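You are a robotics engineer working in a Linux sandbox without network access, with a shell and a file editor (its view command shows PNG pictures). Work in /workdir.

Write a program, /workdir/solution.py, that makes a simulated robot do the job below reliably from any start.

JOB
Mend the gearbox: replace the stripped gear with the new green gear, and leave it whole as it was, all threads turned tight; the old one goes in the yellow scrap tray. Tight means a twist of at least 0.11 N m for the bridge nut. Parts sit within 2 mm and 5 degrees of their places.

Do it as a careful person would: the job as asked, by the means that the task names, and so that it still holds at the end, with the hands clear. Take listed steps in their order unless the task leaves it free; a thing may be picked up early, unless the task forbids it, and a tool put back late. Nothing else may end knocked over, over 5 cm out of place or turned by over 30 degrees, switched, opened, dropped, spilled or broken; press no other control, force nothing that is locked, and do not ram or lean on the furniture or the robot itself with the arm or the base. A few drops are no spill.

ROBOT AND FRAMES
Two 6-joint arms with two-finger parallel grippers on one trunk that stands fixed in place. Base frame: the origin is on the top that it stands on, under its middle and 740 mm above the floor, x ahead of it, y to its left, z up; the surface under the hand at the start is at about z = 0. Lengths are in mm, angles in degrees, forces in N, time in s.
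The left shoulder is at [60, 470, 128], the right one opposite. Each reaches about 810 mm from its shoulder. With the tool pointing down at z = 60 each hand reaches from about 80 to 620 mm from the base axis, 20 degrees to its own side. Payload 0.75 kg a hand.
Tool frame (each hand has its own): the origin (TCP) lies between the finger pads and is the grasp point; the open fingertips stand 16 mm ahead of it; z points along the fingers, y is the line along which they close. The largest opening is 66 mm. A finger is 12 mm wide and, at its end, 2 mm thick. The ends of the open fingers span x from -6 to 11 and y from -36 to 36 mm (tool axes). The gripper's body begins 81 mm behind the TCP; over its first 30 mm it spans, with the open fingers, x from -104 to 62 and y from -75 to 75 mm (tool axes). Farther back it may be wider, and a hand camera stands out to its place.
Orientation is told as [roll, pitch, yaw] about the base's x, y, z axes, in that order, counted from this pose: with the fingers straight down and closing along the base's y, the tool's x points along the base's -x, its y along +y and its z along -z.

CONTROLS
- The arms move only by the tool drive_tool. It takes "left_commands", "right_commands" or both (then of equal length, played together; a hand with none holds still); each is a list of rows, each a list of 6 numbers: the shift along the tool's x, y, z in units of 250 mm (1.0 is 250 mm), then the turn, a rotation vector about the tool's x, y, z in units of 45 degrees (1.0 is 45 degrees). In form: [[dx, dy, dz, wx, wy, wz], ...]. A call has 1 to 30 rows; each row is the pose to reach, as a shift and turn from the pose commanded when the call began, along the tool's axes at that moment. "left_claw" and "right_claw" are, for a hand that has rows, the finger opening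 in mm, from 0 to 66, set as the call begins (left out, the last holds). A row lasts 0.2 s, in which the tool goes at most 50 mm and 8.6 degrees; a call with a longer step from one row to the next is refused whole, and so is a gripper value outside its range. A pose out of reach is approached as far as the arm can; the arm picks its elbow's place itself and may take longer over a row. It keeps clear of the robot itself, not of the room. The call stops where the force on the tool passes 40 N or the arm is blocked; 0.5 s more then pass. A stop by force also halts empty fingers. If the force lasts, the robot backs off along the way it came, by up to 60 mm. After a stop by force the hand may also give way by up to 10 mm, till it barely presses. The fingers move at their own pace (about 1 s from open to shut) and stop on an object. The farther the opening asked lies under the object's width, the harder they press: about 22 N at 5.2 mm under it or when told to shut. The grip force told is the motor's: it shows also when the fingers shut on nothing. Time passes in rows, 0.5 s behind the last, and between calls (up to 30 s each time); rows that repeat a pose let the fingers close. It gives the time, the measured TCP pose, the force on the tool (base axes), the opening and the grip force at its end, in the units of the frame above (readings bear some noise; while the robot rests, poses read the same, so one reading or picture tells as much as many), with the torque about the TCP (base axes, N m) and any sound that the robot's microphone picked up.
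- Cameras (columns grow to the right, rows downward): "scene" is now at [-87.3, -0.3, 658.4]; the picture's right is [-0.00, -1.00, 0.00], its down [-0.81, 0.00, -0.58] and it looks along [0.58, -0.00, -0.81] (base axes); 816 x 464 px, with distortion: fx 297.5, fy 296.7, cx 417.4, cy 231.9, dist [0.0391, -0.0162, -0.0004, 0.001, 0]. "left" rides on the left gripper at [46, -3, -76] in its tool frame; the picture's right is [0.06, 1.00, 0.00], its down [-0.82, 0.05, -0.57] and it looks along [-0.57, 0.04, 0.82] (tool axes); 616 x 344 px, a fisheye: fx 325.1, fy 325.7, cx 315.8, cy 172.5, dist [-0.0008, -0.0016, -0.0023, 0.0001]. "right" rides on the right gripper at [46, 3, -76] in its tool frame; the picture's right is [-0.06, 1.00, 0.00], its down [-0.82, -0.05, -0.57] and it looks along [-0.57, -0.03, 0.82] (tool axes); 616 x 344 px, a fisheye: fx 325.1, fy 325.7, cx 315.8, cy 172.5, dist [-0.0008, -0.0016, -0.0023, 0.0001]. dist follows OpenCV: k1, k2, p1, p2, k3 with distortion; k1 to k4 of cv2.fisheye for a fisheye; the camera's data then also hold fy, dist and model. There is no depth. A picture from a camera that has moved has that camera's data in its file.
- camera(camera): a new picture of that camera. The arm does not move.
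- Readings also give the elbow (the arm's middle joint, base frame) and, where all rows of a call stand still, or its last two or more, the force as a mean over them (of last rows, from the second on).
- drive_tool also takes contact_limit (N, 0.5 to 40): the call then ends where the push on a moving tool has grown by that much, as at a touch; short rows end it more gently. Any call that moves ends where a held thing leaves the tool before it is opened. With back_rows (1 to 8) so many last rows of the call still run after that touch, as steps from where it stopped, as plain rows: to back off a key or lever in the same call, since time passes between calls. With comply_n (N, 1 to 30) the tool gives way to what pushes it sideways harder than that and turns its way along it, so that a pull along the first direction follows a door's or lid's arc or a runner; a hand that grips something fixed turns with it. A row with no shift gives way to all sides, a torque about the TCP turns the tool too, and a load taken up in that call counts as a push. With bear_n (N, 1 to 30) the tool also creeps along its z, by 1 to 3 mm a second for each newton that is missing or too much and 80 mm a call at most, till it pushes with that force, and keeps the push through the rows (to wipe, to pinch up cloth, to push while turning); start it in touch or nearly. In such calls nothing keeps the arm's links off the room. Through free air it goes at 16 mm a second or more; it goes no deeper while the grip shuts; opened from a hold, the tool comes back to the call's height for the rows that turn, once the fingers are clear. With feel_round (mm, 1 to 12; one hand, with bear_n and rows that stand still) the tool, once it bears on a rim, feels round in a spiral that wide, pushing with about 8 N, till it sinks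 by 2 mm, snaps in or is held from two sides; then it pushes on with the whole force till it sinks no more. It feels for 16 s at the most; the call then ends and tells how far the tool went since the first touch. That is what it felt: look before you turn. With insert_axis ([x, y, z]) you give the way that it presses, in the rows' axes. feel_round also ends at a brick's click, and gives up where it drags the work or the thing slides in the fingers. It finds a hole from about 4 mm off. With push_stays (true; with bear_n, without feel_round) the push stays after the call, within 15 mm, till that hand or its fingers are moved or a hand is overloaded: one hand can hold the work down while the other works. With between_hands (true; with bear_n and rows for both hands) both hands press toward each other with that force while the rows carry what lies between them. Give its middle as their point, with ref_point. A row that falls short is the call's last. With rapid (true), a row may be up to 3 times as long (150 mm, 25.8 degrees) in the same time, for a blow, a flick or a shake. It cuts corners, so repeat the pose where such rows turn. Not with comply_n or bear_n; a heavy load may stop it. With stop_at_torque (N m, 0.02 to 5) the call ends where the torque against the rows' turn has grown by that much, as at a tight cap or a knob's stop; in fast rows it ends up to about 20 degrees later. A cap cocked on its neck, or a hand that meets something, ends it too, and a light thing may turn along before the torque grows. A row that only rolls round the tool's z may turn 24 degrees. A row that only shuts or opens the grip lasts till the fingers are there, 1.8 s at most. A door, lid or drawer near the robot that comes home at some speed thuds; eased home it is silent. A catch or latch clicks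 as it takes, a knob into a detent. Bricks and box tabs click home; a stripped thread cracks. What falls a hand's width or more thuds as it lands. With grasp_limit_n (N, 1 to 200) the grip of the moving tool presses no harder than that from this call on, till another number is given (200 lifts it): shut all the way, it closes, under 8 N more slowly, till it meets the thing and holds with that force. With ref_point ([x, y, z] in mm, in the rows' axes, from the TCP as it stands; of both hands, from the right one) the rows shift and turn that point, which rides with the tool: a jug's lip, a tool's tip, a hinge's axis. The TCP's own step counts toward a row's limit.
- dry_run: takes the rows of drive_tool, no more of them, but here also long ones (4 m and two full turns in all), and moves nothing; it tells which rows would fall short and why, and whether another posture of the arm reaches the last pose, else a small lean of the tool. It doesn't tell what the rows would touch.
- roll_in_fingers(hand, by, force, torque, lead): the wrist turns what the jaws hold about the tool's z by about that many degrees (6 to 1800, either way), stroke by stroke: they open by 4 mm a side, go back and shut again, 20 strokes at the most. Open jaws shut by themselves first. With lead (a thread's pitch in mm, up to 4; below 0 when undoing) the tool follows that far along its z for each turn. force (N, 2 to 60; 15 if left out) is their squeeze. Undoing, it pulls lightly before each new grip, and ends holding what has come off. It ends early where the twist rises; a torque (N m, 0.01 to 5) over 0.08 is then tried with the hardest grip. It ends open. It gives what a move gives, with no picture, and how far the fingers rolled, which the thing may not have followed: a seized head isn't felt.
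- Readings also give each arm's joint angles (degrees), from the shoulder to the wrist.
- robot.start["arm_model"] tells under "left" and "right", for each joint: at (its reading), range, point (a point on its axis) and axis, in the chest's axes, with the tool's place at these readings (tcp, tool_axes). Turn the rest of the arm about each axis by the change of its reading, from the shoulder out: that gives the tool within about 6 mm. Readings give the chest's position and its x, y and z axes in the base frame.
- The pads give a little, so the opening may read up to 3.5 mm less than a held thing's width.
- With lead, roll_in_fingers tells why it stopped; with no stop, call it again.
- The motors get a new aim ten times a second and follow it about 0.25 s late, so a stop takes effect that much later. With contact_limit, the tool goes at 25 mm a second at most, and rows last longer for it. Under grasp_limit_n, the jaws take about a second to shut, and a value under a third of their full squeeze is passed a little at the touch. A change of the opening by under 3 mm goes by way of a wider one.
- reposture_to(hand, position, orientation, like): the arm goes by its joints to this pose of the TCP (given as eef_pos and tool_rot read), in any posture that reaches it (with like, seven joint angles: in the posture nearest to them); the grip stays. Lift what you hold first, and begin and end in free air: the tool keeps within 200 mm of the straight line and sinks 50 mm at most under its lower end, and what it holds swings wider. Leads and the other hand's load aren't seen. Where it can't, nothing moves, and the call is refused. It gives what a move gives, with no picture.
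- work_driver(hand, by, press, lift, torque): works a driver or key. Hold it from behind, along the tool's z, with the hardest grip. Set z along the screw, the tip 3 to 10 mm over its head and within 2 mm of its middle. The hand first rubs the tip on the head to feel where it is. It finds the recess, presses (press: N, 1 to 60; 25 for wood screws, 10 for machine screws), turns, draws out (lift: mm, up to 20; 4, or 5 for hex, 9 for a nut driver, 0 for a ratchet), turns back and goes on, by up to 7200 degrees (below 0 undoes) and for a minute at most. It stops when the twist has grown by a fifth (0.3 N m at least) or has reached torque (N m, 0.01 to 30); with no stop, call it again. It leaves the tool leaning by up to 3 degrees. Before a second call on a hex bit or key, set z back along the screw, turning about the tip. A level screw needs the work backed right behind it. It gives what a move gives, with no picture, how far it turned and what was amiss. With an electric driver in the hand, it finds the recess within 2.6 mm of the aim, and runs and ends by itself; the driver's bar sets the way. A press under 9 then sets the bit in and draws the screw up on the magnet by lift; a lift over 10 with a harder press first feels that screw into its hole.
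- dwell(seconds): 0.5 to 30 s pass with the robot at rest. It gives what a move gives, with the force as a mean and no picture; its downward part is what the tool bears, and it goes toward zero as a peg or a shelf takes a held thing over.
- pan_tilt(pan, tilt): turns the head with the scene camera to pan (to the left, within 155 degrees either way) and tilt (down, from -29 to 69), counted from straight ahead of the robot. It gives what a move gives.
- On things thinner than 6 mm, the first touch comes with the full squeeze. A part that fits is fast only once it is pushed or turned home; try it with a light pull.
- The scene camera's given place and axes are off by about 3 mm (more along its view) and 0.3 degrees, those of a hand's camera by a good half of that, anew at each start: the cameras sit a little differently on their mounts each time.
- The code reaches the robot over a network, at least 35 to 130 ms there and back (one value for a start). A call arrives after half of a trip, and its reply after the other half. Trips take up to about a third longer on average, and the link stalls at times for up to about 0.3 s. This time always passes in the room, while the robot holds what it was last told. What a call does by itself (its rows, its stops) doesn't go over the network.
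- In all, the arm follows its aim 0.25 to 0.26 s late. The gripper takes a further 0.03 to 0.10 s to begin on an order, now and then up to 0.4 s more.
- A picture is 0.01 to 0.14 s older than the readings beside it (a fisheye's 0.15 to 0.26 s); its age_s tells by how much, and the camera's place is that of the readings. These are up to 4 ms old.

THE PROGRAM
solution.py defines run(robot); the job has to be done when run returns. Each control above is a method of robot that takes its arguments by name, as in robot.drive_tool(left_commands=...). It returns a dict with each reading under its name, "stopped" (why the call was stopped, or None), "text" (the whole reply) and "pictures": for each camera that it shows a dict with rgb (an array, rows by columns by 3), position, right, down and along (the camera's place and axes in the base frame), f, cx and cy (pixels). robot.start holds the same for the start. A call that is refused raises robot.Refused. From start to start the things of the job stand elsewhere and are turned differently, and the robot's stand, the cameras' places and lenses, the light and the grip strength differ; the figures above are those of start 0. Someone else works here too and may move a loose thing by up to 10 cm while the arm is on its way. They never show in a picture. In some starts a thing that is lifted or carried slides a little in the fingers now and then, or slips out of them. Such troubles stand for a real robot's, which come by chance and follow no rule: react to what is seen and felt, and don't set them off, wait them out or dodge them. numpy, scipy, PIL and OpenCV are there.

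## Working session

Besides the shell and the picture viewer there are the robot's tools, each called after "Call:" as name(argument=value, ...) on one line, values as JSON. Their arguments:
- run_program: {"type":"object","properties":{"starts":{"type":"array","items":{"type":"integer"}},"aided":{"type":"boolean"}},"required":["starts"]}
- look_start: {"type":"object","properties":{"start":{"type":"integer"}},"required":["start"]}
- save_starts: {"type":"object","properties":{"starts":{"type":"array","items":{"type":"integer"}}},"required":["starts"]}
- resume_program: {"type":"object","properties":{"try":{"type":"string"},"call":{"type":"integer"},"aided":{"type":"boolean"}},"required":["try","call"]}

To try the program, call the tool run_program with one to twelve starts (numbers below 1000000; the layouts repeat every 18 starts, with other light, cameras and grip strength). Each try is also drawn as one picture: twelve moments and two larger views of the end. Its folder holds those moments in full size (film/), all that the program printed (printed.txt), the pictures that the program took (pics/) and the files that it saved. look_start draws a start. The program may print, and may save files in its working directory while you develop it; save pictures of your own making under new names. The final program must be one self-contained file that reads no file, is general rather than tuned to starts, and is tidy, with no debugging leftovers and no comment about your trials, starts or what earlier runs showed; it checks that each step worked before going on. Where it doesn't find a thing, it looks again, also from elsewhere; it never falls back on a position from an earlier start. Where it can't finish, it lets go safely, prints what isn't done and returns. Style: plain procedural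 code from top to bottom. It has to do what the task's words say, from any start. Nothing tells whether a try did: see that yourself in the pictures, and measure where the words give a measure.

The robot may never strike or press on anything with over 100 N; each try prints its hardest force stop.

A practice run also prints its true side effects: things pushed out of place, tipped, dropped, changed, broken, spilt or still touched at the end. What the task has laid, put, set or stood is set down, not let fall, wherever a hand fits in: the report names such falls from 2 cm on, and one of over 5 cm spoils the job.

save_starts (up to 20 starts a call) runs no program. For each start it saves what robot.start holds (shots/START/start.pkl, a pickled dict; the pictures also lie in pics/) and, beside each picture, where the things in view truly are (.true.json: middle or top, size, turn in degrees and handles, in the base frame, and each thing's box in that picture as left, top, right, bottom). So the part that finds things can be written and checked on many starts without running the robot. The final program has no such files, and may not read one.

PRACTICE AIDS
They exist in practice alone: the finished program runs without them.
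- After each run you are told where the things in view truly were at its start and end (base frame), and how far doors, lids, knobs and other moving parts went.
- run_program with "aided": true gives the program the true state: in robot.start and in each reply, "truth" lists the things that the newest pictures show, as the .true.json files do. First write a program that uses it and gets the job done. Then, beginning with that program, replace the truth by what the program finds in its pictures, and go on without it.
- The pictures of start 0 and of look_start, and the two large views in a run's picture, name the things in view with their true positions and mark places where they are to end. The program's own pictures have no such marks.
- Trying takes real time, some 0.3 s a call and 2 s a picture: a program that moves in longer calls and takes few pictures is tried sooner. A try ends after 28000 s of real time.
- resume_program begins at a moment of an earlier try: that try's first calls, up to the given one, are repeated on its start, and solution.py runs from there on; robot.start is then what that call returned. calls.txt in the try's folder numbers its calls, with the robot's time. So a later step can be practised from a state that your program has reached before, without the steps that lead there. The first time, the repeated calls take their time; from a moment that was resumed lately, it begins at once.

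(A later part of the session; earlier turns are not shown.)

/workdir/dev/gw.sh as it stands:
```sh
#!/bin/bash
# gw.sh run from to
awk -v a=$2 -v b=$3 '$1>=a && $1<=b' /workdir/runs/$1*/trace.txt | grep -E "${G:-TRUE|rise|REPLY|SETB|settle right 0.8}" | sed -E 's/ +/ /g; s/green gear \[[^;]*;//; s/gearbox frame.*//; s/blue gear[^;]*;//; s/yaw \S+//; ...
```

```bash
cd /workdir; G="TRUE|REPLY|SETB|STEP|touch|take " W=150 dev/gw.sh 038_start149 266 400 | sed -E 's/tilt\[[^]]*\]//; s/bridge nut[^;]*;//g' | head -60
```

```text
270 take bridge   F[1.3 1.3 0.1]  held [ 0. 0. 81.][0. 0. 0.]
271 touch [ -0.2 -12.5 98. ]   F[-0.9 0.9 -2.8]  held [-0.4 -0.6 84.6][0. 0. 0.1]
272 TRUE bridge [0, -1, 92] t0
273 touch [ -0.3 -12.6 103.1]   F[ 1. 1.9 -4. ]  held [-0.5 -0.7 89.7][0. 0.1 0. ]
274 TRUE white gear [0, -42, 79] t0; bridge [-1, -1, 97] t0; pulley [0, -42, 100] t0
275 touch [ -0.7 -13.1 109.8]   F[ 0.9 2. -4. ]  held [-0.9 -1.2 96.4][0. 0. 0.]
276 TRUE white gear [0, -42, 86] t1; bridge [-1, -1, 104] t0; pulley [0, -42, 107] t1
277 touch [ -0.4 -13. 115.5]   F[ 0. -0.1 -2. ]  held [ -0.6 -1.1 102.1][-0.1 0.1 0. ]
278 TRUE white gear [0, -42, 91] t0; bridge [0, -1, 109] t0; pulley [0, -42, 113] t0; stripped gear [0, -8, 66] t0
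280 SETBACK the bridge slipped out of the fingers
280 STEP 3 take_off bridge
284 TRUE white gear [0, -42, 77] t0; bridge [0, 0, 88] t0; pulley [0, -42, 99] t0
294 take bridge   F[0.7 0.1 0.9]  held [ 0. 0. 82.][0. 0. 0.]
295 touch [ 0. -13.1 99.5]   F[ 0. -0.5 -4.2]  held [-0.2 -1.2 85.8][ 0. 0. -0.3]
296 TRUE white gear [0, -42, 77] t0; bridge [0, -1, 93] t0; pulley [0, -42, 99] t0; stripped gear [0, -7, 66] t0
297 touch [ -0.2 -12.9 104. ]   F[ 0.6 1.2 -3. ]  held [-0.5 -1. 90.3][-0.2 0.2 -0.1]
298 TRUE white gear [0, -42, 79] t0; bridge [0, -1, 97] t1; pulley [0, -42, 101] t1; stripped gear [0, -8, 66] t0
299 touch [ -0.6 -13.4 109.7]   F[-0.4 0.6 -2.8]  held [-0.9 -1.5 96. ][-0.2 0.2 0. ]
300 TRUE white gear [0, -42, 85] t0; bridge [-1, -1, 103] t0; pulley [0, -42, 107] t0
301 touch [ -0.4 -13.6 116.3]   F[-0.1 0.5 -3.4]  held [ -0.7 -1.7 102.6][-0.2 0.2 0. ]
302 TRUE white gear [0, -42, 92] t1; bridge [-1, -1, 109] t1; pulley [0, -43, 113] t1
303 touch [ -0.3 -13.6 122.2]   F[-0.6 1.8 -3.5]  held [ -0.6 -1.8 108.4][-0.3 0.2 -0.1]
304 TRUE white gear [0, -42, 98] t1; bridge [-1, -2, 116] t1; pulley [0, -43, 120] t1
305 touch [ -0.1 -13.2 129. ]   F[ 0.3 0.9 -2.5]  held [ -0.4 -1.3 115.3][-0.2 0.2 -0.2]
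306 TRUE white gear [0, -42, 77] t0; bridge [0, 0, 88] t0; pulley [0, -42, 99] t0; stripped gear [0, -7, 66] t0
307 REPLY ['stopped in row 3 (hand): the held thing left the tool; the commanded pose is now the measured one']
309 SETBACK the bridge slipped out of the fingers
309 STEP 3 take_off bridge
313 touch [ 0.8 82.2 112.8]   F[-1.1 0.4 -2.9] 
326 touch [ 1.8 87.7 72.4]   F[-0.9 1.6 11.9] 
339 take bridge   F[0.7 2.3 0.3]  held [ 0. 0. 82.][0. 0. 0.]
340 touch [ -0.6 -13. 99.4]   F[-0.1 1.7 -4.2]  held [-0.3 -1.1 85.7][-0.1 0. 0.1]
341 TRUE bridge [-1, -1, 92] t0
342 touch [ -0.6 -12.8 105.5]   F[ 0.5 1.6 -3.1]  held [-0.4 -0.9 91.8][-0.1 0.1 0.1]
343 TRUE white gear [0, -42, 80] t0; bridge [-1, -1, 98] t0; pulley [0, -42, 101] t0
344 touch [ -1. -13.1 110.9]   F[ 1.2 0.1 -3.1]  held [-0.8 -1.2 97.2][-0.2 0.1 0.1]
345 TRUE white gear [0, -42, 85] t0; bridge [-1, -1, 103] t0; pulley [0, -42, 107] t0
346 touch [ -0.3 -12.8 117.8]   F[ 0.2 -0.7 -3.1]  held [ 0. -1. 104.][-0.3 0.2 -0.1]
347 TRUE white gear [0, -42, 92] t0; bridge [0, -1, 110] t0; pulley [0, -42, 114] t0
348 touch [ -0.2 -12.9 123.1]   F[-1.2 -0.3 -2.6]  held [ 0. -1.1 109.3][-0.4 0.2 0.1]
349 TRUE white gear [0, -42, 98] t0; bridge [-1, -1, 116] t0; pulley [0, -42, 119] t0
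350 touch [ -0.2 -12.7 128.5]   F[-0.2 -0.2 -3.4]  held [ 0. -0.9 114.7][-0.4 0.2 0.1]
351 TRUE white gear [0, -42, 103] t0; bridge [0, -1, 121] t0; pulley [0, -42, 125] t0
352 touch [ -0.2 -13. 135.1]   F[ 0.4 0.4 -3.3]  held [ 0.1 -1.2 121.3][-0.4 0.2 -0.1]
353 TRUE white gear [0, -42, 110] t0; bridge [-1, -1, 127] t0; pulley [0, -42, 131] t0
354 touch [ -0.3 -13.5 140.3]   F[-0.2 0.4 -3.5]  held [ 0. -1.7 126.5][-0.4 0.2 -0.2]
355 TRUE white gear [0, -43, 115] t0; bridge [-1, -2, 133] t0; pulley [0, -43, 136] t0
360 TRUE white gear [90, -81, 62] t10; bridge [89, -37, 73] t10; pulley [89, -77, 83] t10
362 touch [ 89.3 -49. 54.6]   F[ 0.3 -0.3 6.4]  held [ 89.2 -38.9 38.8][-9.8 -0.3 0. ]
365 TRUE white gear [91, -81, 42] t9; bridge [91, -38, 44] t11; pulley [91, -78, 63] t9
```

```bash
cd /workdir && ls && wc -l src/* && cat dev/build.py && ls runs | tail -20
```

```text
dev
pics
runs
shots
solution.py
solution_032.py
src
src_024
src_025
src_027
src_031
start0
   67 src/a_base.py
  151 src/b_shapes.py
  268 src/c_vision.py
  223 src/d_arm.py
  208 src/e_look.py
  509 src/f_job.py
 1426 total
"""build.py [clean] | [first last [run folder]]"""
import sys,glob
parts=[open(f).read().rstrip('\n') for f in sorted(glob.glob('/workdir/src/*.py'))]
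s='\n\n\n'.join(parts)+'\n'
a=sys.argv[1:]
if a[:1]!=['clean']:
    first,last=(int(a[0]),int(a[1])) if a else (0,99)
    resume=glob.glob('/workdir/runs/%s*/mark%d.pkl'%(a[2],first))[0] if len(a)>2 else None
    s+='\nFIRST, LAST, RESUME = %d, %d, %r\n'%(first,last,resume)+open('/workdir/dev/hooks.py').read()
    if resume:
        import pickle; print(resume,'call',pickle.load(open(resume,'rb'))[0])
open('/workdir/solution.py','w').write(s); compile(s,'solution.py','exec')
033_start125
033_start129
033_start132
033_start134
034_start122
035_start122
036_start122
037_start140
037_start141
037_start142
037_start143
037_start144
037_start145
037_start146
037_start148
037_start149
037_start151
037_start153
037_start156
038_start149
```

```bash
cd /workdir && cat src/f_job.py
```

```text
# ---------------------------------------------------------------- picking up and setting down

ASKEW = 6  # a part that has tipped further in the fingers is set down and taken anew


def grasp_for(hand, name, M, way):
    """Of the poses that are the same to a part lying at M, the one that the hand grasps best; None if there is none."""
    points, around, ranked = hand_points(way.opening), things(hand, name), []
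    for angle in PARTS[name].spins:
        G = spun(M, angle) @ way.grasp
        room = clearance(np.array([apply(raised(G, z), points) for z in (0, 12, 25, 50)]), around)
        q, reached = posture(hand, raised(G, 45)) if room > 3 else (None, False)
        if reached:
            awry = norm(gap(facing(hand), spun(M, angle))[3:])
            ranked.append((awry / 12 + abs(q[5] - angles(hand)[5]) / 40 - min(room, 12), angle))
    return spun(M, min(ranked)[1]) if ranked else None


def free_spot(hand, wish, taker):
    """The place on the board nearest to the wish where the held part is out of the way and the taker can grasp it."""
    name, way = S.arm[hand].held, S.arm[hand].way
    part, around = PARTS[name], things(hand, name) + S.blocked
    places = [(x, y) for x in (-108, -88, 88, 108, 128) for y in range(-260, 261, 20)]
    for room, takers in ((22, [taker]), (10, [taker]), (10, [])):
        for place in sorted(places, key=lambda p: np.hypot(p[0] - wish[0], p[1] - wish[1])):
            M = pose((*place, BOARD_TOP)) @ part.lying
            if clearance(apply(M, underside(part.shape)), around) > room:
                M = grasp_for(hand, name, M, way)
                if M is not None and all(grasp_for(h, name, M, part) is not None for h in takers):
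                    return M
    raise Setback('there is no room for the ' + name)


def take(hand, name, way):
    """Shut the fingers on a part."""
    a = S.arm[hand]
    fingers(hand, 0)
    if not way.width - 5 < width(hand) < way.width + 4:
        fingers(hand, min(66, way.width + 10))
        raise Setback('the fingers did not get hold of the ' + name)
    a.held, a.way, a.grip = name, way, inv(tool(hand)) @ S.at.pop(name)
    S.fitted.discard(name)


def let_go(hand, opening):
    a = S.arm[hand]
    S.at[a.held], a.held = carried(hand), None
    fingers(hand, opening)


def pick(hand, name, way):
    """Pick up a part that lies on the board."""
    for _ in range(4):
        if name in S.lost:
            search(hand, name)
        M = grasp_for(hand, name, S.at[name], way)
        if M is None:
            raise Setback('the %s hand cannot get at the %s' % (hand, name))
        S.at[name] = M
        travel(hand, raised(M @ way.grasp, 45), way.opening)
        if not spot(hand, photograph(hand), name):
            S.lost.add(name)
        elif norm(gap(M, S.at[name]) * [1, 1, 1, 0, 0, 1]) < 15:
            settle(hand, raised(S.at[name] @ way.grasp, 22), 1.5)
            if locate(hand, photograph(hand), name, [S.at[name]], 15):
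                break
    else:
        raise Setback('the %s does not show clearly' % name)
    settle(hand, raised(S.at[name] @ way.grasp, 15), 1)
    move(hand, S.at[name] @ way.grasp, 6)
    if not locate(hand, photograph(hand), name, [S.at[name]], 8):
        raise Setback('the %s is not between the fingers' % name)
    settle(hand, S.at[name] @ way.grasp, 1.2, 3)
    take(hand, name, way)
    move(hand, raised(tool(hand), 25), 8)
    inspect(hand, photograph(hand))


def back_out(hand, z, why):
    name = S.arm[hand].held
    move(hand, raised(tool(hand), z - carried(hand)[2, 3]), 3, touch=True)
    raise Setback('the %s %s' % (name, why))


def set_down(hand, M):
    """Set the held part down at a pose; gives a picture of it there."""
    name, way = S.arm[hand].held, S.arm[hand].way
    travel(hand, raised(carrying(hand, M), 30))
    inspect(hand, photograph(hand))
    settle(hand, raised(carrying(hand, M), 12), 1.5)
    move(hand, raised(carrying(hand, M), -2), 3, 2, touch=True)
    if carried(hand)[2, 3] > M[2, 3] + 8:
        back_out(hand, M[2, 3] + 30, 'meets something where it is to lie')
    let_go(hand, min(way.opening, width(hand) + 13))
    move(hand, raised(tool(hand), 35), 12)
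    c = photograph(hand)
    if not spot(hand, c, name):
        S.lost.add(name)
    return c


def park(hand, wish, taker):
    """Set the held part down on the board. A place where that fails is not tried again."""
    M = free_spot(hand, wish, taker)
    S.blocked.append((PARTS[S.arm[hand].held].shape, M))
    set_down(hand, M)
    S.blocked.pop()


def bring_near(name, hand='right'):
    """Where a hand cannot grasp a part as it has to, move the part, by any grasp of either hand, to where it can."""
    part = PARTS[name]
    if name in S.lost:
        search(hand, name)
    if name in S.at and grasp_for(hand, name, S.at[name], part) is None:
        rest(OTHER[hand])
        able = [(h, way) for way in [part] + part.spare for h in (hand, OTHER[hand])
                if grasp_for(h, name, S.at[name], way) is not None]
        if not able:
            S.lost.add(name)
            raise Setback('neither hand can get at the ' + name)
        h, way = able[0]
        rest(OTHER[h])
        pick(h, name, way)
    for h, a in S.arm.items():
        if a.held and (h != hand or a.way is not part or (part.grasp @ a.grip)[2, 2] < np.cos(np.radians(ASKEW))):
            park(h, (-88, -S.box[1, 3]), hand)
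    if not S.arm[OTHER[hand]].steadying:
        rest(OTHER[hand])


# ---------------------------------------------------------------- work on the gearbox

PITCH, STROKE = .8, 300
THREAD_TOP = 90  # the height of a nut that is just on its thread
SWING = 115  # the tool's height at which open fingers clear the bridge's ribs
NUT_OPENING = 26.5
# Offsets for the left hand to try a part at over a pin. They favour the shoulder's side: a sinking hand drifts outward.
SPIRAL = np.array([(r * np.sin(2.4 * i - 2.8) - .3, r * np.cos(2.4 * i - 2.8) + .6)
                   for i, r in enumerate([0, *np.linspace(1.5, 3.2, 12)])])


def over_seat(name, z, x=0, y=0, yaw=0):
    part = PARTS[name]
    return pose((x, part.seat[1] + y, z), turn([0, 0, yaw])) @ facing(part.hand)


def fit(name, z):
    S.at[name] = over_seat(name, z)
    S.fitted.add(name)


def leave(hand, z, opening):
    """Leave the held part on the gearbox."""
    name = S.arm[hand].held
    let_go(hand, opening)
    fit(name, z)


def steady(hand):
    """Press the frame down at this hand's end, with the open fingertips on its plate."""
    a = S.arm[hand]
    if a.steadying and S.now[hand + '_ft_force'][2] > 4:
        return
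    get_bearings(hand)
    leaning = facing(hand) @ pose((0, -92, 0), turn([50, 0, 0]) @ pointing(0, 0, 90))
    travel(hand, pose((0, 25 * SIDE[hand], 135)) @ leaning, 42)
    watch(hand)
    settle(hand, raised(leaning, 115), 2)
    settle(hand, raised(leaning, 84), 2)
    watch(hand)
    settle(hand, raised(leaning, 80), 1.2)
    move(hand, raised(leaning, 61), 3, touch=True)
    a.steadying = True
    if not 65 < tool(hand)[2, 3] < 78:
        travel(hand, raised(leaning, 135))
        raise Setback('the %s hand did not come to rest on the frame' % hand)


def come_over(hand, G, opening):
    """Bring the open fingers round a part of the gearbox."""
    get_bearings(hand)
    travel(hand, raised(G, 28), opening)
    watch(hand)
    settle(hand, raised(G, 16), 1.5)
    watch(hand)
    settle(hand, raised(G, 14), 1)
    move(hand, G, 6)
    settle(hand, G, .9)


def come_over_nut(hand, name):
    come_over(hand, over_seat(name, SWING - PARTS[name].grasp[2, 3]) @ PARTS[name].grasp, NUT_OPENING)


def centre(hand, name, z, near):
    """Stand the tool upright over a nut, turned as it is."""
    R = tool(hand)[:3, :3]
    settle(hand, pose((*PARTS[name].seat[:2], z), turn(np.degrees(np.cross(R[:, 2], [0, 0, -1]))) @ R), near)


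def stroke(hand, name, way, pace=20, **more):
    """Swing the open fingers back, take the nut and turn it: way 1 undoes it. Tells whether the twist stopped it."""
    part, z = PARTS[name], S.at[name][2, 3]
    centre(hand, name, SWING, 1.6)
    spin(hand, -way * STROKE / 2 - SIDE[hand] * angles(hand)[5])
    centre(hand, name, SWING, 1.5)
    centre(hand, name, z + part.grasp[2, 3], 1.1)
    fingers(hand, 0)
    if abs(width(hand) - part.width) > 4:
        if width(hand) < part.width / 2:
            lose(name, S.at[name])
        fingers(hand, NUT_OPENING)
        raise Setback('the fingers did not get hold of the ' + name)
    start = angles(hand)[5]
    stopped = spin(hand, way * STROKE, way * PITCH * STROKE / 360, pace, **more)
    z += way * PITCH * abs(angles(hand)[5] - start) / 360
    fit(name, np.clip(z, part.seat[2], THREAD_TOP))
    return stopped


def unscrew(hand, name):
    come_over_nut(hand, name)
    for strokes in (int((THREAD_TOP + .7 - S.at[name][2, 3]) / PITCH * 360 / STROKE) + 1, 2, 2):
        for _ in range(strokes):
            if width(hand) < NUT_OPENING - 3:
                fingers(hand, NUT_OPENING)
            stroke(hand, name, 1)
        G = tool(hand)
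        take(hand, name, PARTS[name])
        move(hand, raised(G, 7), 2, 2, touch=True)
        sight(hand, photograph(hand))
        if carried(hand)[2, 3] > THREAD_TOP + 3:
            move(hand, raised(tool(hand), 12), 5)
            return
        move(hand, G, 2, touch=True)
        leave(hand, THREAD_TOP, NUT_OPENING)
    raise Setback('the %s does not come off' % name)


def take_on_seat(hand, name):
    come_over(hand, over_seat(name, S.at[name][2, 3]) @ PARTS[name].grasp, PARTS[name].opening)
    take(hand, name, PARTS[name])


def look_on_seat(hand, name):
    """See whether a part that has gone missing over its seat has come to lie on it."""
    part, old = PARTS[name], S.at[name]
    travel(hand, over_seat(name, part.seat[2] + 35) @ part.grasp, 66)
    c = photograph(hand)
    for z in part.seat[2] + np.array([0, 6, 12]):
        if locate(hand, c, name, [over_seat(name, z)], 10) and norm(S.at[name][:2, 3] - part.seat[:2]) < 5:
            return fit(name, THREAD_TOP if 'nut' in name else max(S.at[name][2, 3], part.seat[2] + 1))
        lose(name, old)


def fetch(hand, name):
    """Get a part into a hand, from the gearbox or the board."""
    part = PARTS[name]
    if name in S.lost and hand == part.hand and norm(S.at[name][:2, 3] - part.seat[:2]) < 15:
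        look_on_seat(hand, name)
    if name in S.fitted:
        steady(OTHER[hand])
        if 'nut' in name:
            return unscrew(hand, name)
        take_on_seat(hand, name)
        move(hand, raised(tool(hand), (132 if name == 'bridge' else 98) - carried(hand)[2, 3]), 3)
        return watch(hand)
    bring_near(name, hand)
    if not S.arm[hand].held:
        pick(hand, name, part)


def take_off(name):
    """Take a part off the gearbox and set it down on the board."""
    hand = PARTS[name].hand
    fetch(hand, name)
    wish = {'bridge': (88, -40), 'old gear': (-88, -S.box[1, 3])}.get(name, (-88, 140 * SIDE[hand]))
    park(hand, wish, 'left' if name == 'old gear' else hand)


def lower(hand, z, *offset):
    """Lower the held part toward a height over its seat, pressing lightly at most; tells the height that it gets to."""
    while True:
        before = carried(hand)[2, 3]
        move(hand, carrying(hand, over_seat(S.arm[hand].held, max(z, before - 12), *offset)), 2, 2, touch=True)
        if z >= before - 12 or carried(hand)[2, 3] > before - 6:
            return carried(hand)[2, 3]


def line_up(hand, z, *offset):
    M = over_seat(S.arm[hand].held, z, *offset)
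    settle(hand, carrying(hand, M), 1.2)
    watch(hand)
    settle(hand, carrying(hand, M))


def feel_in(hand, blocked, depth):
    """Try the held part at one offset after another, till it sinks below the height at which a pin's top blocks it."""
    name = S.arm[hand].held
    for i, offset in enumerate(SPIRAL * [1, SIDE[hand]]):
        above = carrying(hand, over_seat(name, blocked + 3.5, *offset))
        if i:
            move(hand, above, 3, touch=True)
            settle(hand, above, .8, 2)
        z = lower(hand, blocked - depth, *offset)
        if z < blocked - .35 * depth or z < blocked - 1 and lower(hand, z - depth, *offset) < blocked - .35 * depth:
            return offset
    back_out(hand, blocked + 8, 'does not go on')


def bring_over(name, height):
    hand = PARTS[name].hand
    fetch(hand, name)
    steady(OTHER[hand])
    get_bearings(hand)
    travel(hand, carrying(hand, over_seat(name, height)))
    watch(hand)


def fit_gear(name):
    part, hand = PARTS[name], PARTS[name].hand
    bring_over(name, 103)
    line_up(hand, PIN_TOP + 5)
    feel_in(hand, PIN_TOP - .5, 9)
    for yaw in (0, 4, -4, 8, -8, 0):
        if lower(hand, PLATE_TOP - 4, 0, 0, yaw) < PLATE_TOP + 3:
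            leave(hand, PLATE_TOP, part.opening)
            move(hand, raised(tool(hand), 45), 10)
            return watch(hand)
    back_out(hand, 98, 'does not mesh')


def twist_pulley(hand, high, angle):
    """Turn the white gear by its pulley and press it down, so that its teeth find their gaps."""
    come_over(hand, grasp((0, WHITE_Y, PULLEY_SEAT + high + 10), 0), 44)
    fingers(hand, 0)
    spin(hand, angle, pace=2)
    move(hand, raised(tool(hand), -high - 3), 2, touch=True)
    fingers(hand, 44)


def rock(hand):
    """Nudge the bridge to either side with loose fingers, so that an end that rests on its stud drops on."""
    G = over_seat('bridge', PILLAR_TOP + 4) @ PARTS['bridge'].grasp
    for x in (0, -5, 5, -5, 0):
        move(hand, pose((x, 0, 0)) @ G, 1.5, touch=True)


def guide_white_gear(hand):
    """Lower the hanging white gear on to its pin, without pressing: where it misses, its pulley is seen to ride up."""
    for offset in SPIRAL * [1, SIDE[hand]]:
        line_up(hand, 123, *offset)
        settle(hand, carrying(hand, over_seat('bridge', 113.5, *offset)), .8, 3)
        if rise(hand, photograph(hand), HANGING['bridge'][3:5], PLATE, carried(hand)) < 3:
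            if lower(hand, 102.5, *offset) < 107:
                return
            break
        move(hand, raised(tool(hand), 10), 2)  # straight up, since a pull to the side may prise the pulley off
    back_out(hand, 128, 'does not go on')


def fit_bridge(name):
    """Put the bridge on. Where it stays high, the white gear stands on the new one, or else an end on its stud."""
    part, hand = PARTS[name], PARTS[name].hand
    bring_over(name, 134)
    guide_white_gear(hand)
    line_up(hand, STUD_TOP + 4)
    lower(hand, PILLAR_TOP - 6, *feel_in(hand, STUD_TOP, 9))
    for twist in (6, -12, 18, -12, 6):
        leave(hand, PILLAR_TOP + 1, 31)
        if end_rise() > 5:
            rock(hand)
        travel(hand, over_seat(name, 108) @ part.grasp, 66)
        c, seat = photograph(hand), over_seat(name, PILLAR_TOP)
        pulley, right_end = rise(hand, c, SHAFT[:2], PLATE, seat), rise(hand, c, PLATE, SHAFT, seat)
        if max(pulley, right_end, end_rise() - 2) < 3.5:
            return fit(name, PILLAR_TOP)
        if pulley > 3.5 and right_end < 11:
            twist_pulley(hand, pulley, twist)
        take_on_seat(hand, name)
        lower(hand, PILLAR_TOP - 6)
    back_out(hand, 132, 'does not come down on its pillars')


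def screw_on(name):
    part, hand = PARTS[name], PARTS[name].hand
    if name in S.fitted:
        steady(OTHER[hand])
        come_over_nut(hand, name)
    else:
        bring_over(name, 107)
        line_up(hand, STUD_TOP + 5)
        feel_in(hand, STUD_TOP + .3, 6)
        if lower(hand, THREAD_TOP - 4) > THREAD_TOP + 3 or norm(carried(hand)[:2, 3] - part.seat[:2]) > 3.7:
            back_out(hand, STUD_TOP + 8, 'is beside its stud')
        leave(hand, THREAD_TOP, NUT_OPENING)
        centre(hand, name, SWING + 5, 1.6)
        watch(hand)
    for _ in range(12):
        near_seat = S.at[name][2, 3] < part.seat[2] + 1.2
        if not stroke(hand, name, -1, 10.5 if near_seat else 20, stop_at_torque=.15):
            fingers(hand, NUT_OPENING)
            continue
        for _ in range(8):
            spin(hand, -2.5, pace=2)
            if S.now[hand + '_moment'][2] > .3:
                break
        tight = S.now[hand + '_moment'][2] > .22 and S.at[name][2, 3] < part.seat[2] + 2
        drive(hand, [S.arm[hand].aim] * 3, NUT_OPENING)
        if tight:
            return move(hand, raised(tool(hand), 22), 10)
        steady(OTHER[hand])
    raise Setback('the %s does not get tight' % name)


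def scrap(name):
    """Set the old gear down in the tray."""
    hand = 'left'
    rest('right')
    for thing in sorted(S.lost & {name, 'tray'}):
        search(hand, thing)
    if name in S.at and np.abs(apply(inv(S.at['tray']), S.at[name][:3, 3])[:2]).max() < 32:
        return
    fetch(hand, name)
    for _ in range(3):
        x, y = S.at['tray'][:2, 3]
        travel(hand, carrying(hand, pose((x, y - 45, 85)) @ facing(hand)))
        if not spot(hand, photograph(hand), 'tray'):
            search(hand, 'tray')
        if norm(S.at['tray'][:2, 3] - [x, y]) < 15:
            break
    M = pose((*S.at['tray'][:2, 3], BOARD_TOP + 4)) @ facing(hand)
    if not on_yellow(hand, set_down(hand, M), M):
        S.lost.add('tray')
        raise Setback('the %s does not show in the tray' % name)


# ---------------------------------------------------------------- the job

def begin(robot):
    S.robot, S.now, S.arm = robot, {}, {hand: SimpleNamespace() for hand in SIDE}
    S.box, S.scene_eye, S.at, S.fitted, S.lost, S.blocked = np.eye(4), None, {}, set(), set(), []
    for name in ('old gear', 'bridge', 'left nut', 'right nut'):
        fit(name, PARTS[name].seat[2])
    hear(robot.start)
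    for hand in SIDE:
        meet_arm(hand)


def find_things():
    """Find the gearbox with the head's camera, if need be with the arms aside and the head turned; then the rest."""
    if S.scene_eye is None and not survey(S.robot.start['pictures']['scene']):
        for hand in SIDE:
            move(hand, pose((250, 330 * SIDE[hand], 250), pointing(0, 0, 0)))
        for pan, tilt in ((0, 54), (0, 42), (20, 54), (-20, 54)):
            hear(S.robot.pan_tilt(pan=pan, tilt=tilt))
            if survey(S.robot.camera(camera='scene')['pictures']['scene']):
                break
        else:
            raise Setback('the gearbox is nowhere to be seen')
    rest('left')
    if 'tray' in S.lost:
        search('left', 'tray')
    bring_near('new gear')


def clear_away():
    """Set down whatever the hands still hold and take them out of the way, the steadying one last."""
    for hand in sorted(SIDE, key=lambda h: S.arm[h].steadying):
        for _ in range(3):
            try:
                if S.arm[hand].held:
                    park(hand, (-88, 60 * SIDE[hand]), hand)
                rest(hand)
                break
            except Setback as why:
                print('Setback:', why)


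def succeeds(step, *args):
    for _ in range(7):
        try:
            step(*args)
            return True
        except Setback as why:
            print('Setback:', why)
    return False


STEPS = [('find the things', find_things),
         ('take the left nut off', take_off, 'left nut'),
         ('take the right nut off', take_off, 'right nut'),
         ('take the bridge off', take_off, 'bridge'),
         ('take the old gear off', take_off, 'old gear'),
         ('put the new gear on', fit_gear, 'new gear'),
         ('put the bridge back', fit_bridge, 'bridge'),
         ('screw the right nut tight', screw_on, 'right nut'),
         ('screw the left nut tight', screw_on, 'left nut'),
         ('put the old gear in the tray', scrap, 'old gear')]


def run(robot):
    begin(robot)
    for i, (_, *step) in enumerate(STEPS):
        if not succeeds(*step):
            print('Not done:', ', '.join(words for words, *_ in STEPS[i:]))
            break
    clear_away()
```

```bash
cd /workdir && cat src/a_base.py src/b_shapes.py src/d_arm.py
```

```text
"""Mend the gearbox: undo the nuts, lift the bridge off, swap the gear, build it up again and scrap the old gear.

Poses are 4 x 4 matrices in mm, angles are in degrees. The gearbox's own frame has its origin on the table under
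the gearbox's middle, y toward the motor end and z up. A part's frame has its origin in the middle of its underside.
"""
from types import SimpleNamespace

import cv2
import numpy as np

inv, norm = np.linalg.inv, np.linalg.norm
S = SimpleNamespace()  # what the program knows of the robot and the things


class Setback(Exception):
    """A step did not work out."""


# ---------------------------------------------------------------- poses

def turn(v):
    return cv2.Rodrigues(np.radians(np.array(v, float)))[0]


def rotvec(R):
    return np.degrees(cv2.Rodrigues(np.ascontiguousarray(R))[0].ravel())


def pose(p=(0, 0, 0), R=np.eye(3)):
    M = np.eye(4)
    M[:3, :3], M[:3, 3] = R, p
    return M


def apply(M, P):
    return np.asarray(P, float) @ M[:3, :3].T + M[:3, 3]


def gap(A, B):
    """The shift and turn, in the outer frame's axes, that take A to B."""
    return np.r_[B[:3, 3] - A[:3, 3], rotvec(B[:3, :3] @ A[:3, :3].T)]


def shifted(M, d):
    return pose(M[:3, 3] + d[:3], turn(d[3:]) @ M[:3, :3])


def raised(M, z):
    return pose((0, 0, z)) @ M


def spun(M, angle):
    return M @ pose(R=turn([0, 0, angle]))


def pointing(roll, pitch, yaw):
    return turn([0, 0, yaw]) @ turn([0, pitch, 0]) @ turn([roll, 0, 0]) @ np.diag([-1., 1, -1])


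def from_axes(axes):
    return turn(rotvec(np.array(axes, float).T))


def cross(a, b):
    return a[..., 0] * b[..., 1] - a[..., 1] * b[..., 0]


# ---------------------------------------------------------------- the things, as stacks of coloured prisms

PALETTE = {'board': (190, 172, 140), 'wood': (160, 125, 80), 'frame': (66, 62, 62), 'red': (150, 32, 24),
           'brass': (135, 92, 24), 'blue': (30, 58, 120), 'green': (30, 90, 36), 'brown': (100, 64, 36),
           'black': (36, 32, 30), 'yellow': (185, 130, 8), 'hole': (12, 14, 10)}
COLOURS = list(PALETTE)


def ring(r, x=0, y=0, n=24):
    t = np.arange(n) * 2 * np.pi / n
    return np.c_[x + r * np.cos(t), y + r * np.sin(t)]


def rect(x0, x1, y0, y1):
    return np.array([[x0, y0], [x1, y0], [x1, y1], [x0, y1]], float)


def wheel():
    tooth = np.array([[21.65, -1.4], [25.7, -.5], [25.7, .5], [21.65, 1.4]])
    return np.vstack([tooth @ turn([0, 0, 7.5 + 15 * i])[:2, :2].T for i in range(24)])


def prism(colour, z0, z1, *loops, sharp=True):
    """Without a colour, a prism only hides what is behind it. The edges of sharp ones are looked for in pictures."""
    a = np.vstack(loops)
    lo, hi = a.min(0), a.max(0)
    return SimpleNamespace(colour=COLOURS.index(colour) if colour else -1, z=np.array([z0, z1], float), corner=a,
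                           ahead=np.vstack([np.roll(l, -1, 0) - l for l in loops]),
                           behind=np.vstack([l - np.roll(l, 1, 0) for l in loops]),
                           lo=lo, hi=hi, round=norm(2 * a - lo - hi, axis=1).max() < 1.2 * (hi - lo).min(),
                           sharp=sharp and bool(colour))


def moved(shape, by, sharp=True):
    return [SimpleNamespace(**{**vars(p), 'z': p.z + by[2], 'corner': p.corner + by[:2], 'lo': p.lo + by[:2],
                               'hi': p.hi + by[:2], 'sharp': p.sharp and sharp}) for p in shape]


def gear(colour):
    return [prism(colour, 0, 8, ring(7), sharp=False), prism(colour, 8, 16, wheel()),
            prism(colour, 16, 24, ring(9), sharp=False), prism('hole', 24, 24.05, ring(2.6, n=12))]


def bridge(rise):
    """The white gear and its pulley come off with the bridge. They hang in it, or rise in it where they are borne."""
    holes = [ring(2.7, 0, y, 12) for y in (-STUD_Y, GEAR_Y, BLUE_Y, STUD_Y)]
    shaft = moved(PULLEY, (0, 0, 4)) + [prism(None, -18, -10, ring(26)), prism(None, -34, 4, ring(7))]
    return [prism('red', 0, 4, rect(-13, 13, -102, 102), *holes),
            prism('red', 4, 14, rect(-13, -10, -18, 70), rect(10, 13, -18, 70)),
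            prism('hole', 0, .1, *holes, sharp=False)] + moved(shaft, (0, WHITE_Y, rise))


def grasp(point, lean):
    """The tool's pose that has a point between its pads, closing along x with the camera on the y side."""
    R = turn([lean, 0, 0]) @ pointing(0, 0, -90)
    return pose(np.array(point) - R @ [1 if lean else 0, 0, 9], R)


def spare(grasp, opening, width):
    return SimpleNamespace(grasp=grasp, opening=opening, width=width)


BOARD_TOP, PLATE_TOP, PILLAR_TOP, PIN_TOP, PULLEY_SEAT, STUD_TOP = 18, 54, 81, 85, 92, 95
BLUE_Y, GEAR_Y, WHITE_Y, STUD_Y = 27.3, -7.1, -41.5, 90
BOARD = [prism('board', 0, BOARD_TOP, rect(-145, 175, -340, 340), sharp=False)]
# The rim round the frame, the leaflet and three pegs.
FIXTURES = [prism('wood', 18, 26, rect(-39, 39, -110, 110), rect(-33, 33, -104, 104), sharp=False),
            prism(None, 18, 19, rect(-33, 33, -104, 104)),
            *[prism(None, 0, z, rect(x, 400, -240, 240)) for x, z in ((186, 50), (212, 120), (250, 270))],
            *[prism(None, 18, 32, ring(3, x, -190, 12)) for x in (-45, 30, 105)]]
FRAME = [prism('frame', 50, PLATE_TOP, rect(-32, 32, -103, 103)),
         prism('frame', 18, 50, rect(-32, 32, -103, -97), rect(-32, 32, 97, 103)),
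         prism(None, PLATE_TOP, 64, ring(12, 0, 62)), prism(None, PLATE_TOP, 62, ring(26, 0, BLUE_Y)),
         prism(None, 62, 70, ring(12, 0, BLUE_Y)),
         *[prism(None, PLATE_TOP, PIN_TOP, ring(2.5, 0, y, 6)) for y in (BLUE_Y, GEAR_Y, WHITE_Y)],
         *[prism('brass', PLATE_TOP, PILLAR_TOP, ring(5.2, 0, y, 12)) for y in (-STUD_Y, STUD_Y)],
         *[prism(None, PILLAR_TOP, STUD_TOP, ring(2.5, 0, y, 6)) for y in (-STUD_Y, STUD_Y)]]
NUT = [prism('brass', 0, 3, ring(5), sharp=False), prism('brass', 3, 12, ring(10), ring(2.6, n=12))]
PULLEY = [prism('black', 11, 13, ring(15)), prism(None, 0, 11, ring(14.8))]
TRAY_EDGE = np.vstack([ring(10, 45 * x, 45 * y, 12)[np.arange(4) + 3 * i - 12]
                       for i, (x, y) in enumerate([(1, 1), (-1, 1), (-1, -1), (1, -1)])])
TRAY = [prism('yellow', 0, 22, TRAY_EDGE, TRAY_EDGE * .95), prism('yellow', 0, 4, TRAY_EDGE, sharp=False)]

# The left hand as it steadies the frame.
STEADYING = [prism(None, 54, 130, rect(-50, -19, 76, 150), rect(19, 50, 76, 150)),
             prism(None, 85, 300, rect(-78, 78, 130, 330)), prism(None, 195, 300, rect(-26, 26, 85, 140)),
             prism(None, 62, 100, rect(-16, 16, 150, 210))]

SIDE = {'left': 1, 'right': -1}
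OTHER = {'left': 'right', 'right': 'left'}
# A part's own grasp fits it to the gearbox; its spare ones only get it out of a tight place.
# spins: turns that leave it as it was; phases: turns to try when looking for it; middle, area: its patch from above
GEAR_WAYS = dict(seat=(0, GEAR_Y, PLATE_TOP), hand='right', grasp=grasp((0, 0, 12), 15), opening=66, width=49,
                 spare=[spare(grasp((0, 0, 26), lean), 36, 21.5) for lean in (15, -10)],
                 spins=range(0, 360, 15), phases=(0, -5, 5), lying=pose(), middle=12, area=1600)
NUT_WAYS = dict(shape=NUT, colour='brass', grasp=spun(grasp((0, 0, 12), 0), 180), opening=34, width=18.3,
                spare=[spare(spun(grasp((0, 0, 12.5), lean), 180), 27, 18.3) for lean in (0, 20)],
                spins=range(0, 360, 15), phases=(0,), lying=pose(), middle=8, area=330)
PARTS = {
    'old gear': SimpleNamespace(shape=gear('brown'), colour='brown', **GEAR_WAYS),
    'new gear': SimpleNamespace(shape=gear('green'), colour='green', **GEAR_WAYS),
    'left nut': SimpleNamespace(seat=(0, STUD_Y, 85), hand='left', **NUT_WAYS),
    'right nut': SimpleNamespace(seat=(0, -STUD_Y, 85), hand='right', **NUT_WAYS),
    'bridge': SimpleNamespace(shape=bridge(7), colour='red', seat=(0, 0, PILLAR_TOP), hand='right',
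                              grasp=grasp((0, -9, 5), 15), opening=44, width=25.3,
                              spare=[spare(pose(R=turn([0, 0, a])) @ grasp((0, y, 7), 15), 35, 25.3)
                                     for a, y in ((0, -9), (0, 15), (180, -15))],
                              spins=(0,), phases=(0,), lying=pose((0, 0, 18.2), turn([-10.2, 0, 0])),
                              middle=24, area=4600),
    'tray': SimpleNamespace(shape=TRAY, colour='yellow', phases=(0,), lying=pose(), middle=12, area=10000)}
PLATE, SHAFT = bridge(7)[:3], bridge(7)[3:]
HANGING = {**{name: part.shape for name, part in PARTS.items()}, 'bridge': bridge(0)}
# The edge of a finger that the hand's camera sees, from the finger's inner face.
FINGER = np.array([[15.6, 18.65, -20], [8.73, .26, 17], [-1.02, -.13, 16], [-21.93, 5.76, -40]])


def hand_points(width):
    fingers = [(x, side * (width / 2 + y), z)
               for z, x0, x1, thick in ((17, -6, 11, 3), (0, -8, 12, 10), (-20, -15, 16, 19), (-50, -26, 25, 32))
               for x in (x0, (x0 + x1) / 2, x1) for y in (0, thick) for side in (1, -1)]
    rail = [(x, y, -81) for x in (-32, 0, 32) for y in np.linspace(-75, 75, 7)]
    block = [(x, y, z) for x in (-104, -80, -55) for y in (-24, 0, 24) for z in (-81, -125)]
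    camera = [(x, y, z) for x in (35, 62) for y in (-14, 14) for z in (-62, -95)]
    return np.array(fingers + rail + block + camera, float)


def rim_points(p, step):
    """Points along a prism's sides, about a step apart, with the direction of the side at each."""
    length = norm(p.ahead, axis=1)
    n = np.ceil(length / step).astype(int)
    i = np.repeat(np.arange(len(n)), n)
    along = (np.arange(n.sum()) - np.repeat(n.cumsum() - n, n) + .5) / n[i]
    return p.corner[i] + along[:, None] * p.ahead[i], p.ahead[i] / length[i, None]


def underside(shape):
    return np.vstack([np.insert(rim_points(p, 8)[0], 2, p.z[0], 1) for p in shape])


def clearance(points, things):
    """How far the points stay from the things."""
    least = np.inf
    for shape, M in things:
        Q = apply(inv(M), points)
        for p in shape:
            out, half = np.abs(Q[..., :2] - (p.lo + p.hi) / 2), (p.hi - p.lo) / 2
            beside = norm(out, axis=-1) - half[0] if p.round else (out - half).max(-1)
            least = min(least, np.maximum(beside, np.abs(Q[..., 2] - p.z.mean()) - np.ptp(p.z) / 2).min())
    return least


# ---------------------------------------------------------------- the arms

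USED = [0, 1, 3, 4, 5, 6]  # the joints that move
PLAY = np.array([.28, .62, .3, .1, .05, .22])  # how far friction holds each joint behind its aim
ROW = np.array([250, 250, 250, 45, 45, 45])


def hear(reply):
    S.now.update(reply)
    for hand, a in S.arm.items():
        a.read = pose(S.now[hand + '_eef_pos'], pointing(*S.now[hand + '_tool_rot']))
    return reply


def meet_arm(hand):
    """An arm's joints and camera. Its error takes a read pose to the true one, its sag to the commanded one."""
    a, model, c = S.arm[hand], S.now['arm_model'][hand], S.now['pictures'][hand]
    chest = pose(S.now['chest position'], from_axes(S.now['chest axes']))
    axes = np.array(model['axis'])[USED] @ chest[:3, :3].T
    a.axes, a.points = axes / norm(axes, axis=1, keepdims=True), apply(chest, np.array(model['point'])[USED])
    a.zero, a.end = np.array(model['at'])[USED], chest @ pose(model['tcp'], from_axes(model['tool_axes']))
    a.low, a.high = np.array(model['range'])[USED].T
    a.low[2], a.low[5], a.high[5] = 38, -np.inf, np.inf  # the elbow stays bent; the wrist's roll is checked afterwards
    a.aim, a.sag, a.error, a.gain = a.read, np.zeros(6), np.zeros(6), 1.
    a.held, a.way, a.grip, a.steadying, a.sightings = None, None, None, False, []
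    develop(c)
    a.told_mount = inv(a.read) @ camera_pose(c)
    a.mount = fit_mount(c, a.told_mount, width(hand))


def angles(hand):
    return np.array(S.now[hand + '_joint angles'])[USED]


def width(hand):
    return S.now[hand + '_grip_width']


def tool(hand):
    """The tool's true pose in the gearbox's frame."""
    return inv(S.box) @ shifted(S.arm[hand].read, S.arm[hand].error)


def as_read(hand, M):
    return shifted(S.box @ M, -S.arm[hand].error)


def doubts(a, read):
    """For each sighting of the gearbox, by how many mm the arm's error at a read pose may differ from that one's."""
    ways = [(gap(seen, read), norm(read[:3, 2] - seen[:3, 2])) for seen, _ in a.sightings]
    return np.array([norm(way[:3]) / 70 + abs(way[5]) / 150 + 5 * tilt + (1.2 if way is ways[-1][0] else 2.1)
                     for way, tilt in ways])


def carried(hand):
    return tool(hand) @ S.arm[hand].grip


def carrying(hand, M):
    return M @ inv(S.arm[hand].grip)


def forward(a, q):
    """The pose that would be read at these joint angles, and its change with each of them."""
    M, axes, points = np.eye(4), [], []
    for axis, point, angle in zip(a.axes, a.points, q - a.zero):
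        axes.append(M[:3, :3] @ axis)
        points.append(apply(M, point))
        R = turn(axis * angle)
        M = M @ pose(point - R @ point, R)
    M = M @ a.end
    return M, np.vstack([np.radians(np.cross(axes, M[:3, 3] - np.array(points))).T, np.array(axes).T])


def joints(a, goal, q):
    """The joint angles that come nearest to a pose, found from q on."""
    weight = np.array([1, 1, 1, 2, 2, 2.])
    for _ in range(40):
        M, J = forward(a, q)
        J, e = J * weight[:, None], gap(M, goal) * weight
        step = np.linalg.solve(J.T @ J + .01 * np.eye(6), J.T @ e)
        J = J * ~((q <= a.low) & (step < 0) | (q >= a.high) & (step > 0))
        step = np.linalg.solve(J.T @ J + .01 * np.eye(6), J.T @ e)
        q = np.clip(q + step / max(1, np.abs(step).max() / 25), a.low, a.high)
        if np.abs(step).max() < .003:
            break
    return q


def posture(hand, M):
    """The joint angles for a pose in the gearbox's frame, and whether they reach it."""
    a, goal, q = S.arm[hand], as_read(hand, M), S.arm[hand].zero.copy()
    x = a.end[:3, 0]
    q[5] += SIDE[hand] * np.degrees(np.arctan2(cross(x, goal[:3, 0]), x[:2] @ goal[:2, 0]))
    q = joints(a, goal, q)
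    q[5] = (q[5] + 180) % 360 - 180
    return q, norm(gap(forward(a, q)[0], goal)) < 1 and abs(q[5]) < 169


def lose(name, M):
    S.at[name] = pose((*M[:2, 3], BOARD_TOP)) @ PARTS[name].lying
    S.fitted.discard(name)
    S.lost.add(name)


def play(hand, rows, aim, claw=None, **more):
    """Play rows that end at aim, and notice a stop or the loss of what the hand holds."""
    a = S.arm[hand]
    more[hand + '_commands'] = (np.array(rows) / ROW).tolist()
    if claw is not None:
        more[hand + '_claw'] = float(claw)
    try:
        stopped = hear(S.robot.drive_tool(**more))['stopped']
    except S.robot.Refused as why:
        raise Setback('a move of the %s hand was refused: %s' % (hand, why))
    a.aim = shifted(a.read, a.sag) if stopped else aim
    if stopped and a.held and 'stop_at_torque' not in more:
        hear(S.robot.dwell(seconds=1))
    if a.held and width(hand) < a.way.width * .6:
        name, a.held = a.held, None
        lose(name, carried(hand))
        play(hand, np.zeros((3, 6)), a.aim, a.way.opening)
        raise Setback('the %s slipped out of the fingers' % name)
    return stopped


def drive(hand, poses, claw=None):
    start = inv(S.arm[hand].aim)
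    stopped = play(hand, [gap(np.eye(4), start @ M) for M in poses], poses[-1], claw)
    if stopped:
        raise Setback('the %s hand was stopped: %s' % (hand, stopped))


def move(hand, goal, pace=25, hold=1, touch=False):
    """Go straight to a pose, leading each joint by its play. Unless it touches something, learn the sag from it."""
    a, goal, q = S.arm[hand], as_read(hand, goal), angles(hand)
    M, way = a.read, gap(a.read, goal)
    pull = gap(M, a.aim) - a.sag
    n = min(29 - hold, int(max(norm(way[:3]) / pace, norm((way - pull)[:3]) / 25, norm(way[3:]) / 6)) + 1)
    model, J = forward(a, q)
    lag = np.clip(np.linalg.lstsq(J, pull, rcond=1e-3)[0], -PLAY, PLAY)
    pull, poses = pull - J @ lag, []
    for t in np.arange(1, n + 1) / n:
        before, q = q, q + np.linalg.lstsq(J, gap(forward(a, q)[0], shifted(model, way * t)), rcond=1e-3)[0]
        J, lag = forward(a, q)[1], np.clip(lag + (q - before) * PLAY / .06, -PLAY, PLAY)
        poses.append(shifted(shifted(M, way * t), a.sag + J @ lag + pull * (1 - t)))
    drive(hand, poses + poses[-1:] * hold)
    if not touch:
        a.sag += .35 * gap(a.read, goal).clip(-4, 4)


def settle(hand, goal, near=.6, tries=4):
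    """Move again until the tool is near a pose. Where something keeps it off, that is not taken for sag."""
    sag = S.arm[hand].sag.copy()
    for _ in range(tries):
        if norm(gap(tool(hand), goal) / [1, 1, 2, 1.2, 1.2, 1.2]) > near:
            move(hand, goal)
    for _ in range(4):
        if norm(gap(tool(hand), goal)[:3]) > 4 and S.now[hand + '_ft_force'][2] < 4:
            move(hand, goal)
    if norm(gap(tool(hand), goal)[:3]) > 5:
        S.arm[hand].sag = sag
        raise Setback('something is in the way of the %s hand' % hand)


def fingers(hand, opening):
    """Open or shut the fingers, with the arm at ease where it is."""
    a = S.arm[hand]
    drive(hand, [shifted(a.read, a.sag)] * 2, opening)
    for _ in range(3):
        if abs(width(hand) - opening) > 2 and (opening or S.now[hand + '_finger_force'] < 10):
            drive(hand, [a.aim] * 2)


def spin(hand, angle, rise=0., pace=22, **more):
    """Roll the downward tool, anticlockwise as seen from above."""
    n = int(abs(angle) / pace) + 1
    rows = np.outer(np.arange(1, n + 1) / n, [0, 0, -rise, 0, 0, -angle])
    return play(hand, rows, S.arm[hand].aim @ pose(rows[-1, :3], turn(rows[-1, 3:])), **more)


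def sweep(a, q0, q1, step):
    """The read poses on the way between two postures, at most step mm and step / 5 degrees apart."""
    poses = [forward(a, q)[0] for q in np.linspace(q0, q1, 13)]
    longest = max(max(norm(d[:3]), 5 * norm(d[3:])) for d in map(gap, poses, poses[1:]))
    return [forward(a, q)[0] for q in np.linspace(q0, q1, int(12 * longest / step) + 2)]


def travel(hand, goal, opening=None):
    """Go up, across and down to a pose, as low as the things on the way allow."""
    a = S.arm[hand]
    if a.steadying:  # a stop of the other hand may have changed this one's aim
        move(hand, raised(tool(hand), 25), touch=True)
        a.aim, a.steadying = shifted(a.read, a.sag), False
    if a.sightings:  # expect the error that was seen in like postures
        weights = doubts(a, as_read(hand, goal)) ** -6
        a.error = np.average([error for _, error in a.sightings], 0, weights)
    opening = None if a.held else opening
    start, around = tool(hand), things(hand) + [(BOARD, np.eye(4))]
    points = hand_points(max(width(hand), opening or 0))
    if a.held:
        points = np.vstack([points, apply(a.grip, underside(HANGING[a.held]))])
    for height in max(start[2, 3], goal[2, 3]) + np.arange(0, 130, 12):
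        q0, q1 = (posture(hand, raised(M, height - M[2, 3]))[0] for M in (start, goal))
        q1[5] = q1[5].clip(-169, 169)
        way = [inv(S.box) @ shifted(M, a.error) for M in sweep(a, q0, q1, 10)]
        if clearance(np.array([apply(M, points) for M in way]), around) > 12:
            break
    if height > start[2, 3] + 1:
        move(hand, way[0], hold=0)
    poses = [shifted(M, a.sag) for M in sweep(a, angles(hand), q1, 33)]
    for i in range(0, len(poses), 24):
        drive(hand, poses[i:i + 24], opening)
    if opening and abs(width(hand) - opening) > 2:
        fingers(hand, opening)
    q, reached = posture(hand, goal)
    move(hand, goal if reached else inv(S.box) @ shifted(forward(a, q)[0], a.error))


def rest(hand):
    goal = inv(S.box) @ pose((250, 330 * SIDE[hand], 200), pointing(0, 0, 0))
    if norm(gap(tool(hand), goal)) > 30:
        travel(hand, goal)
```

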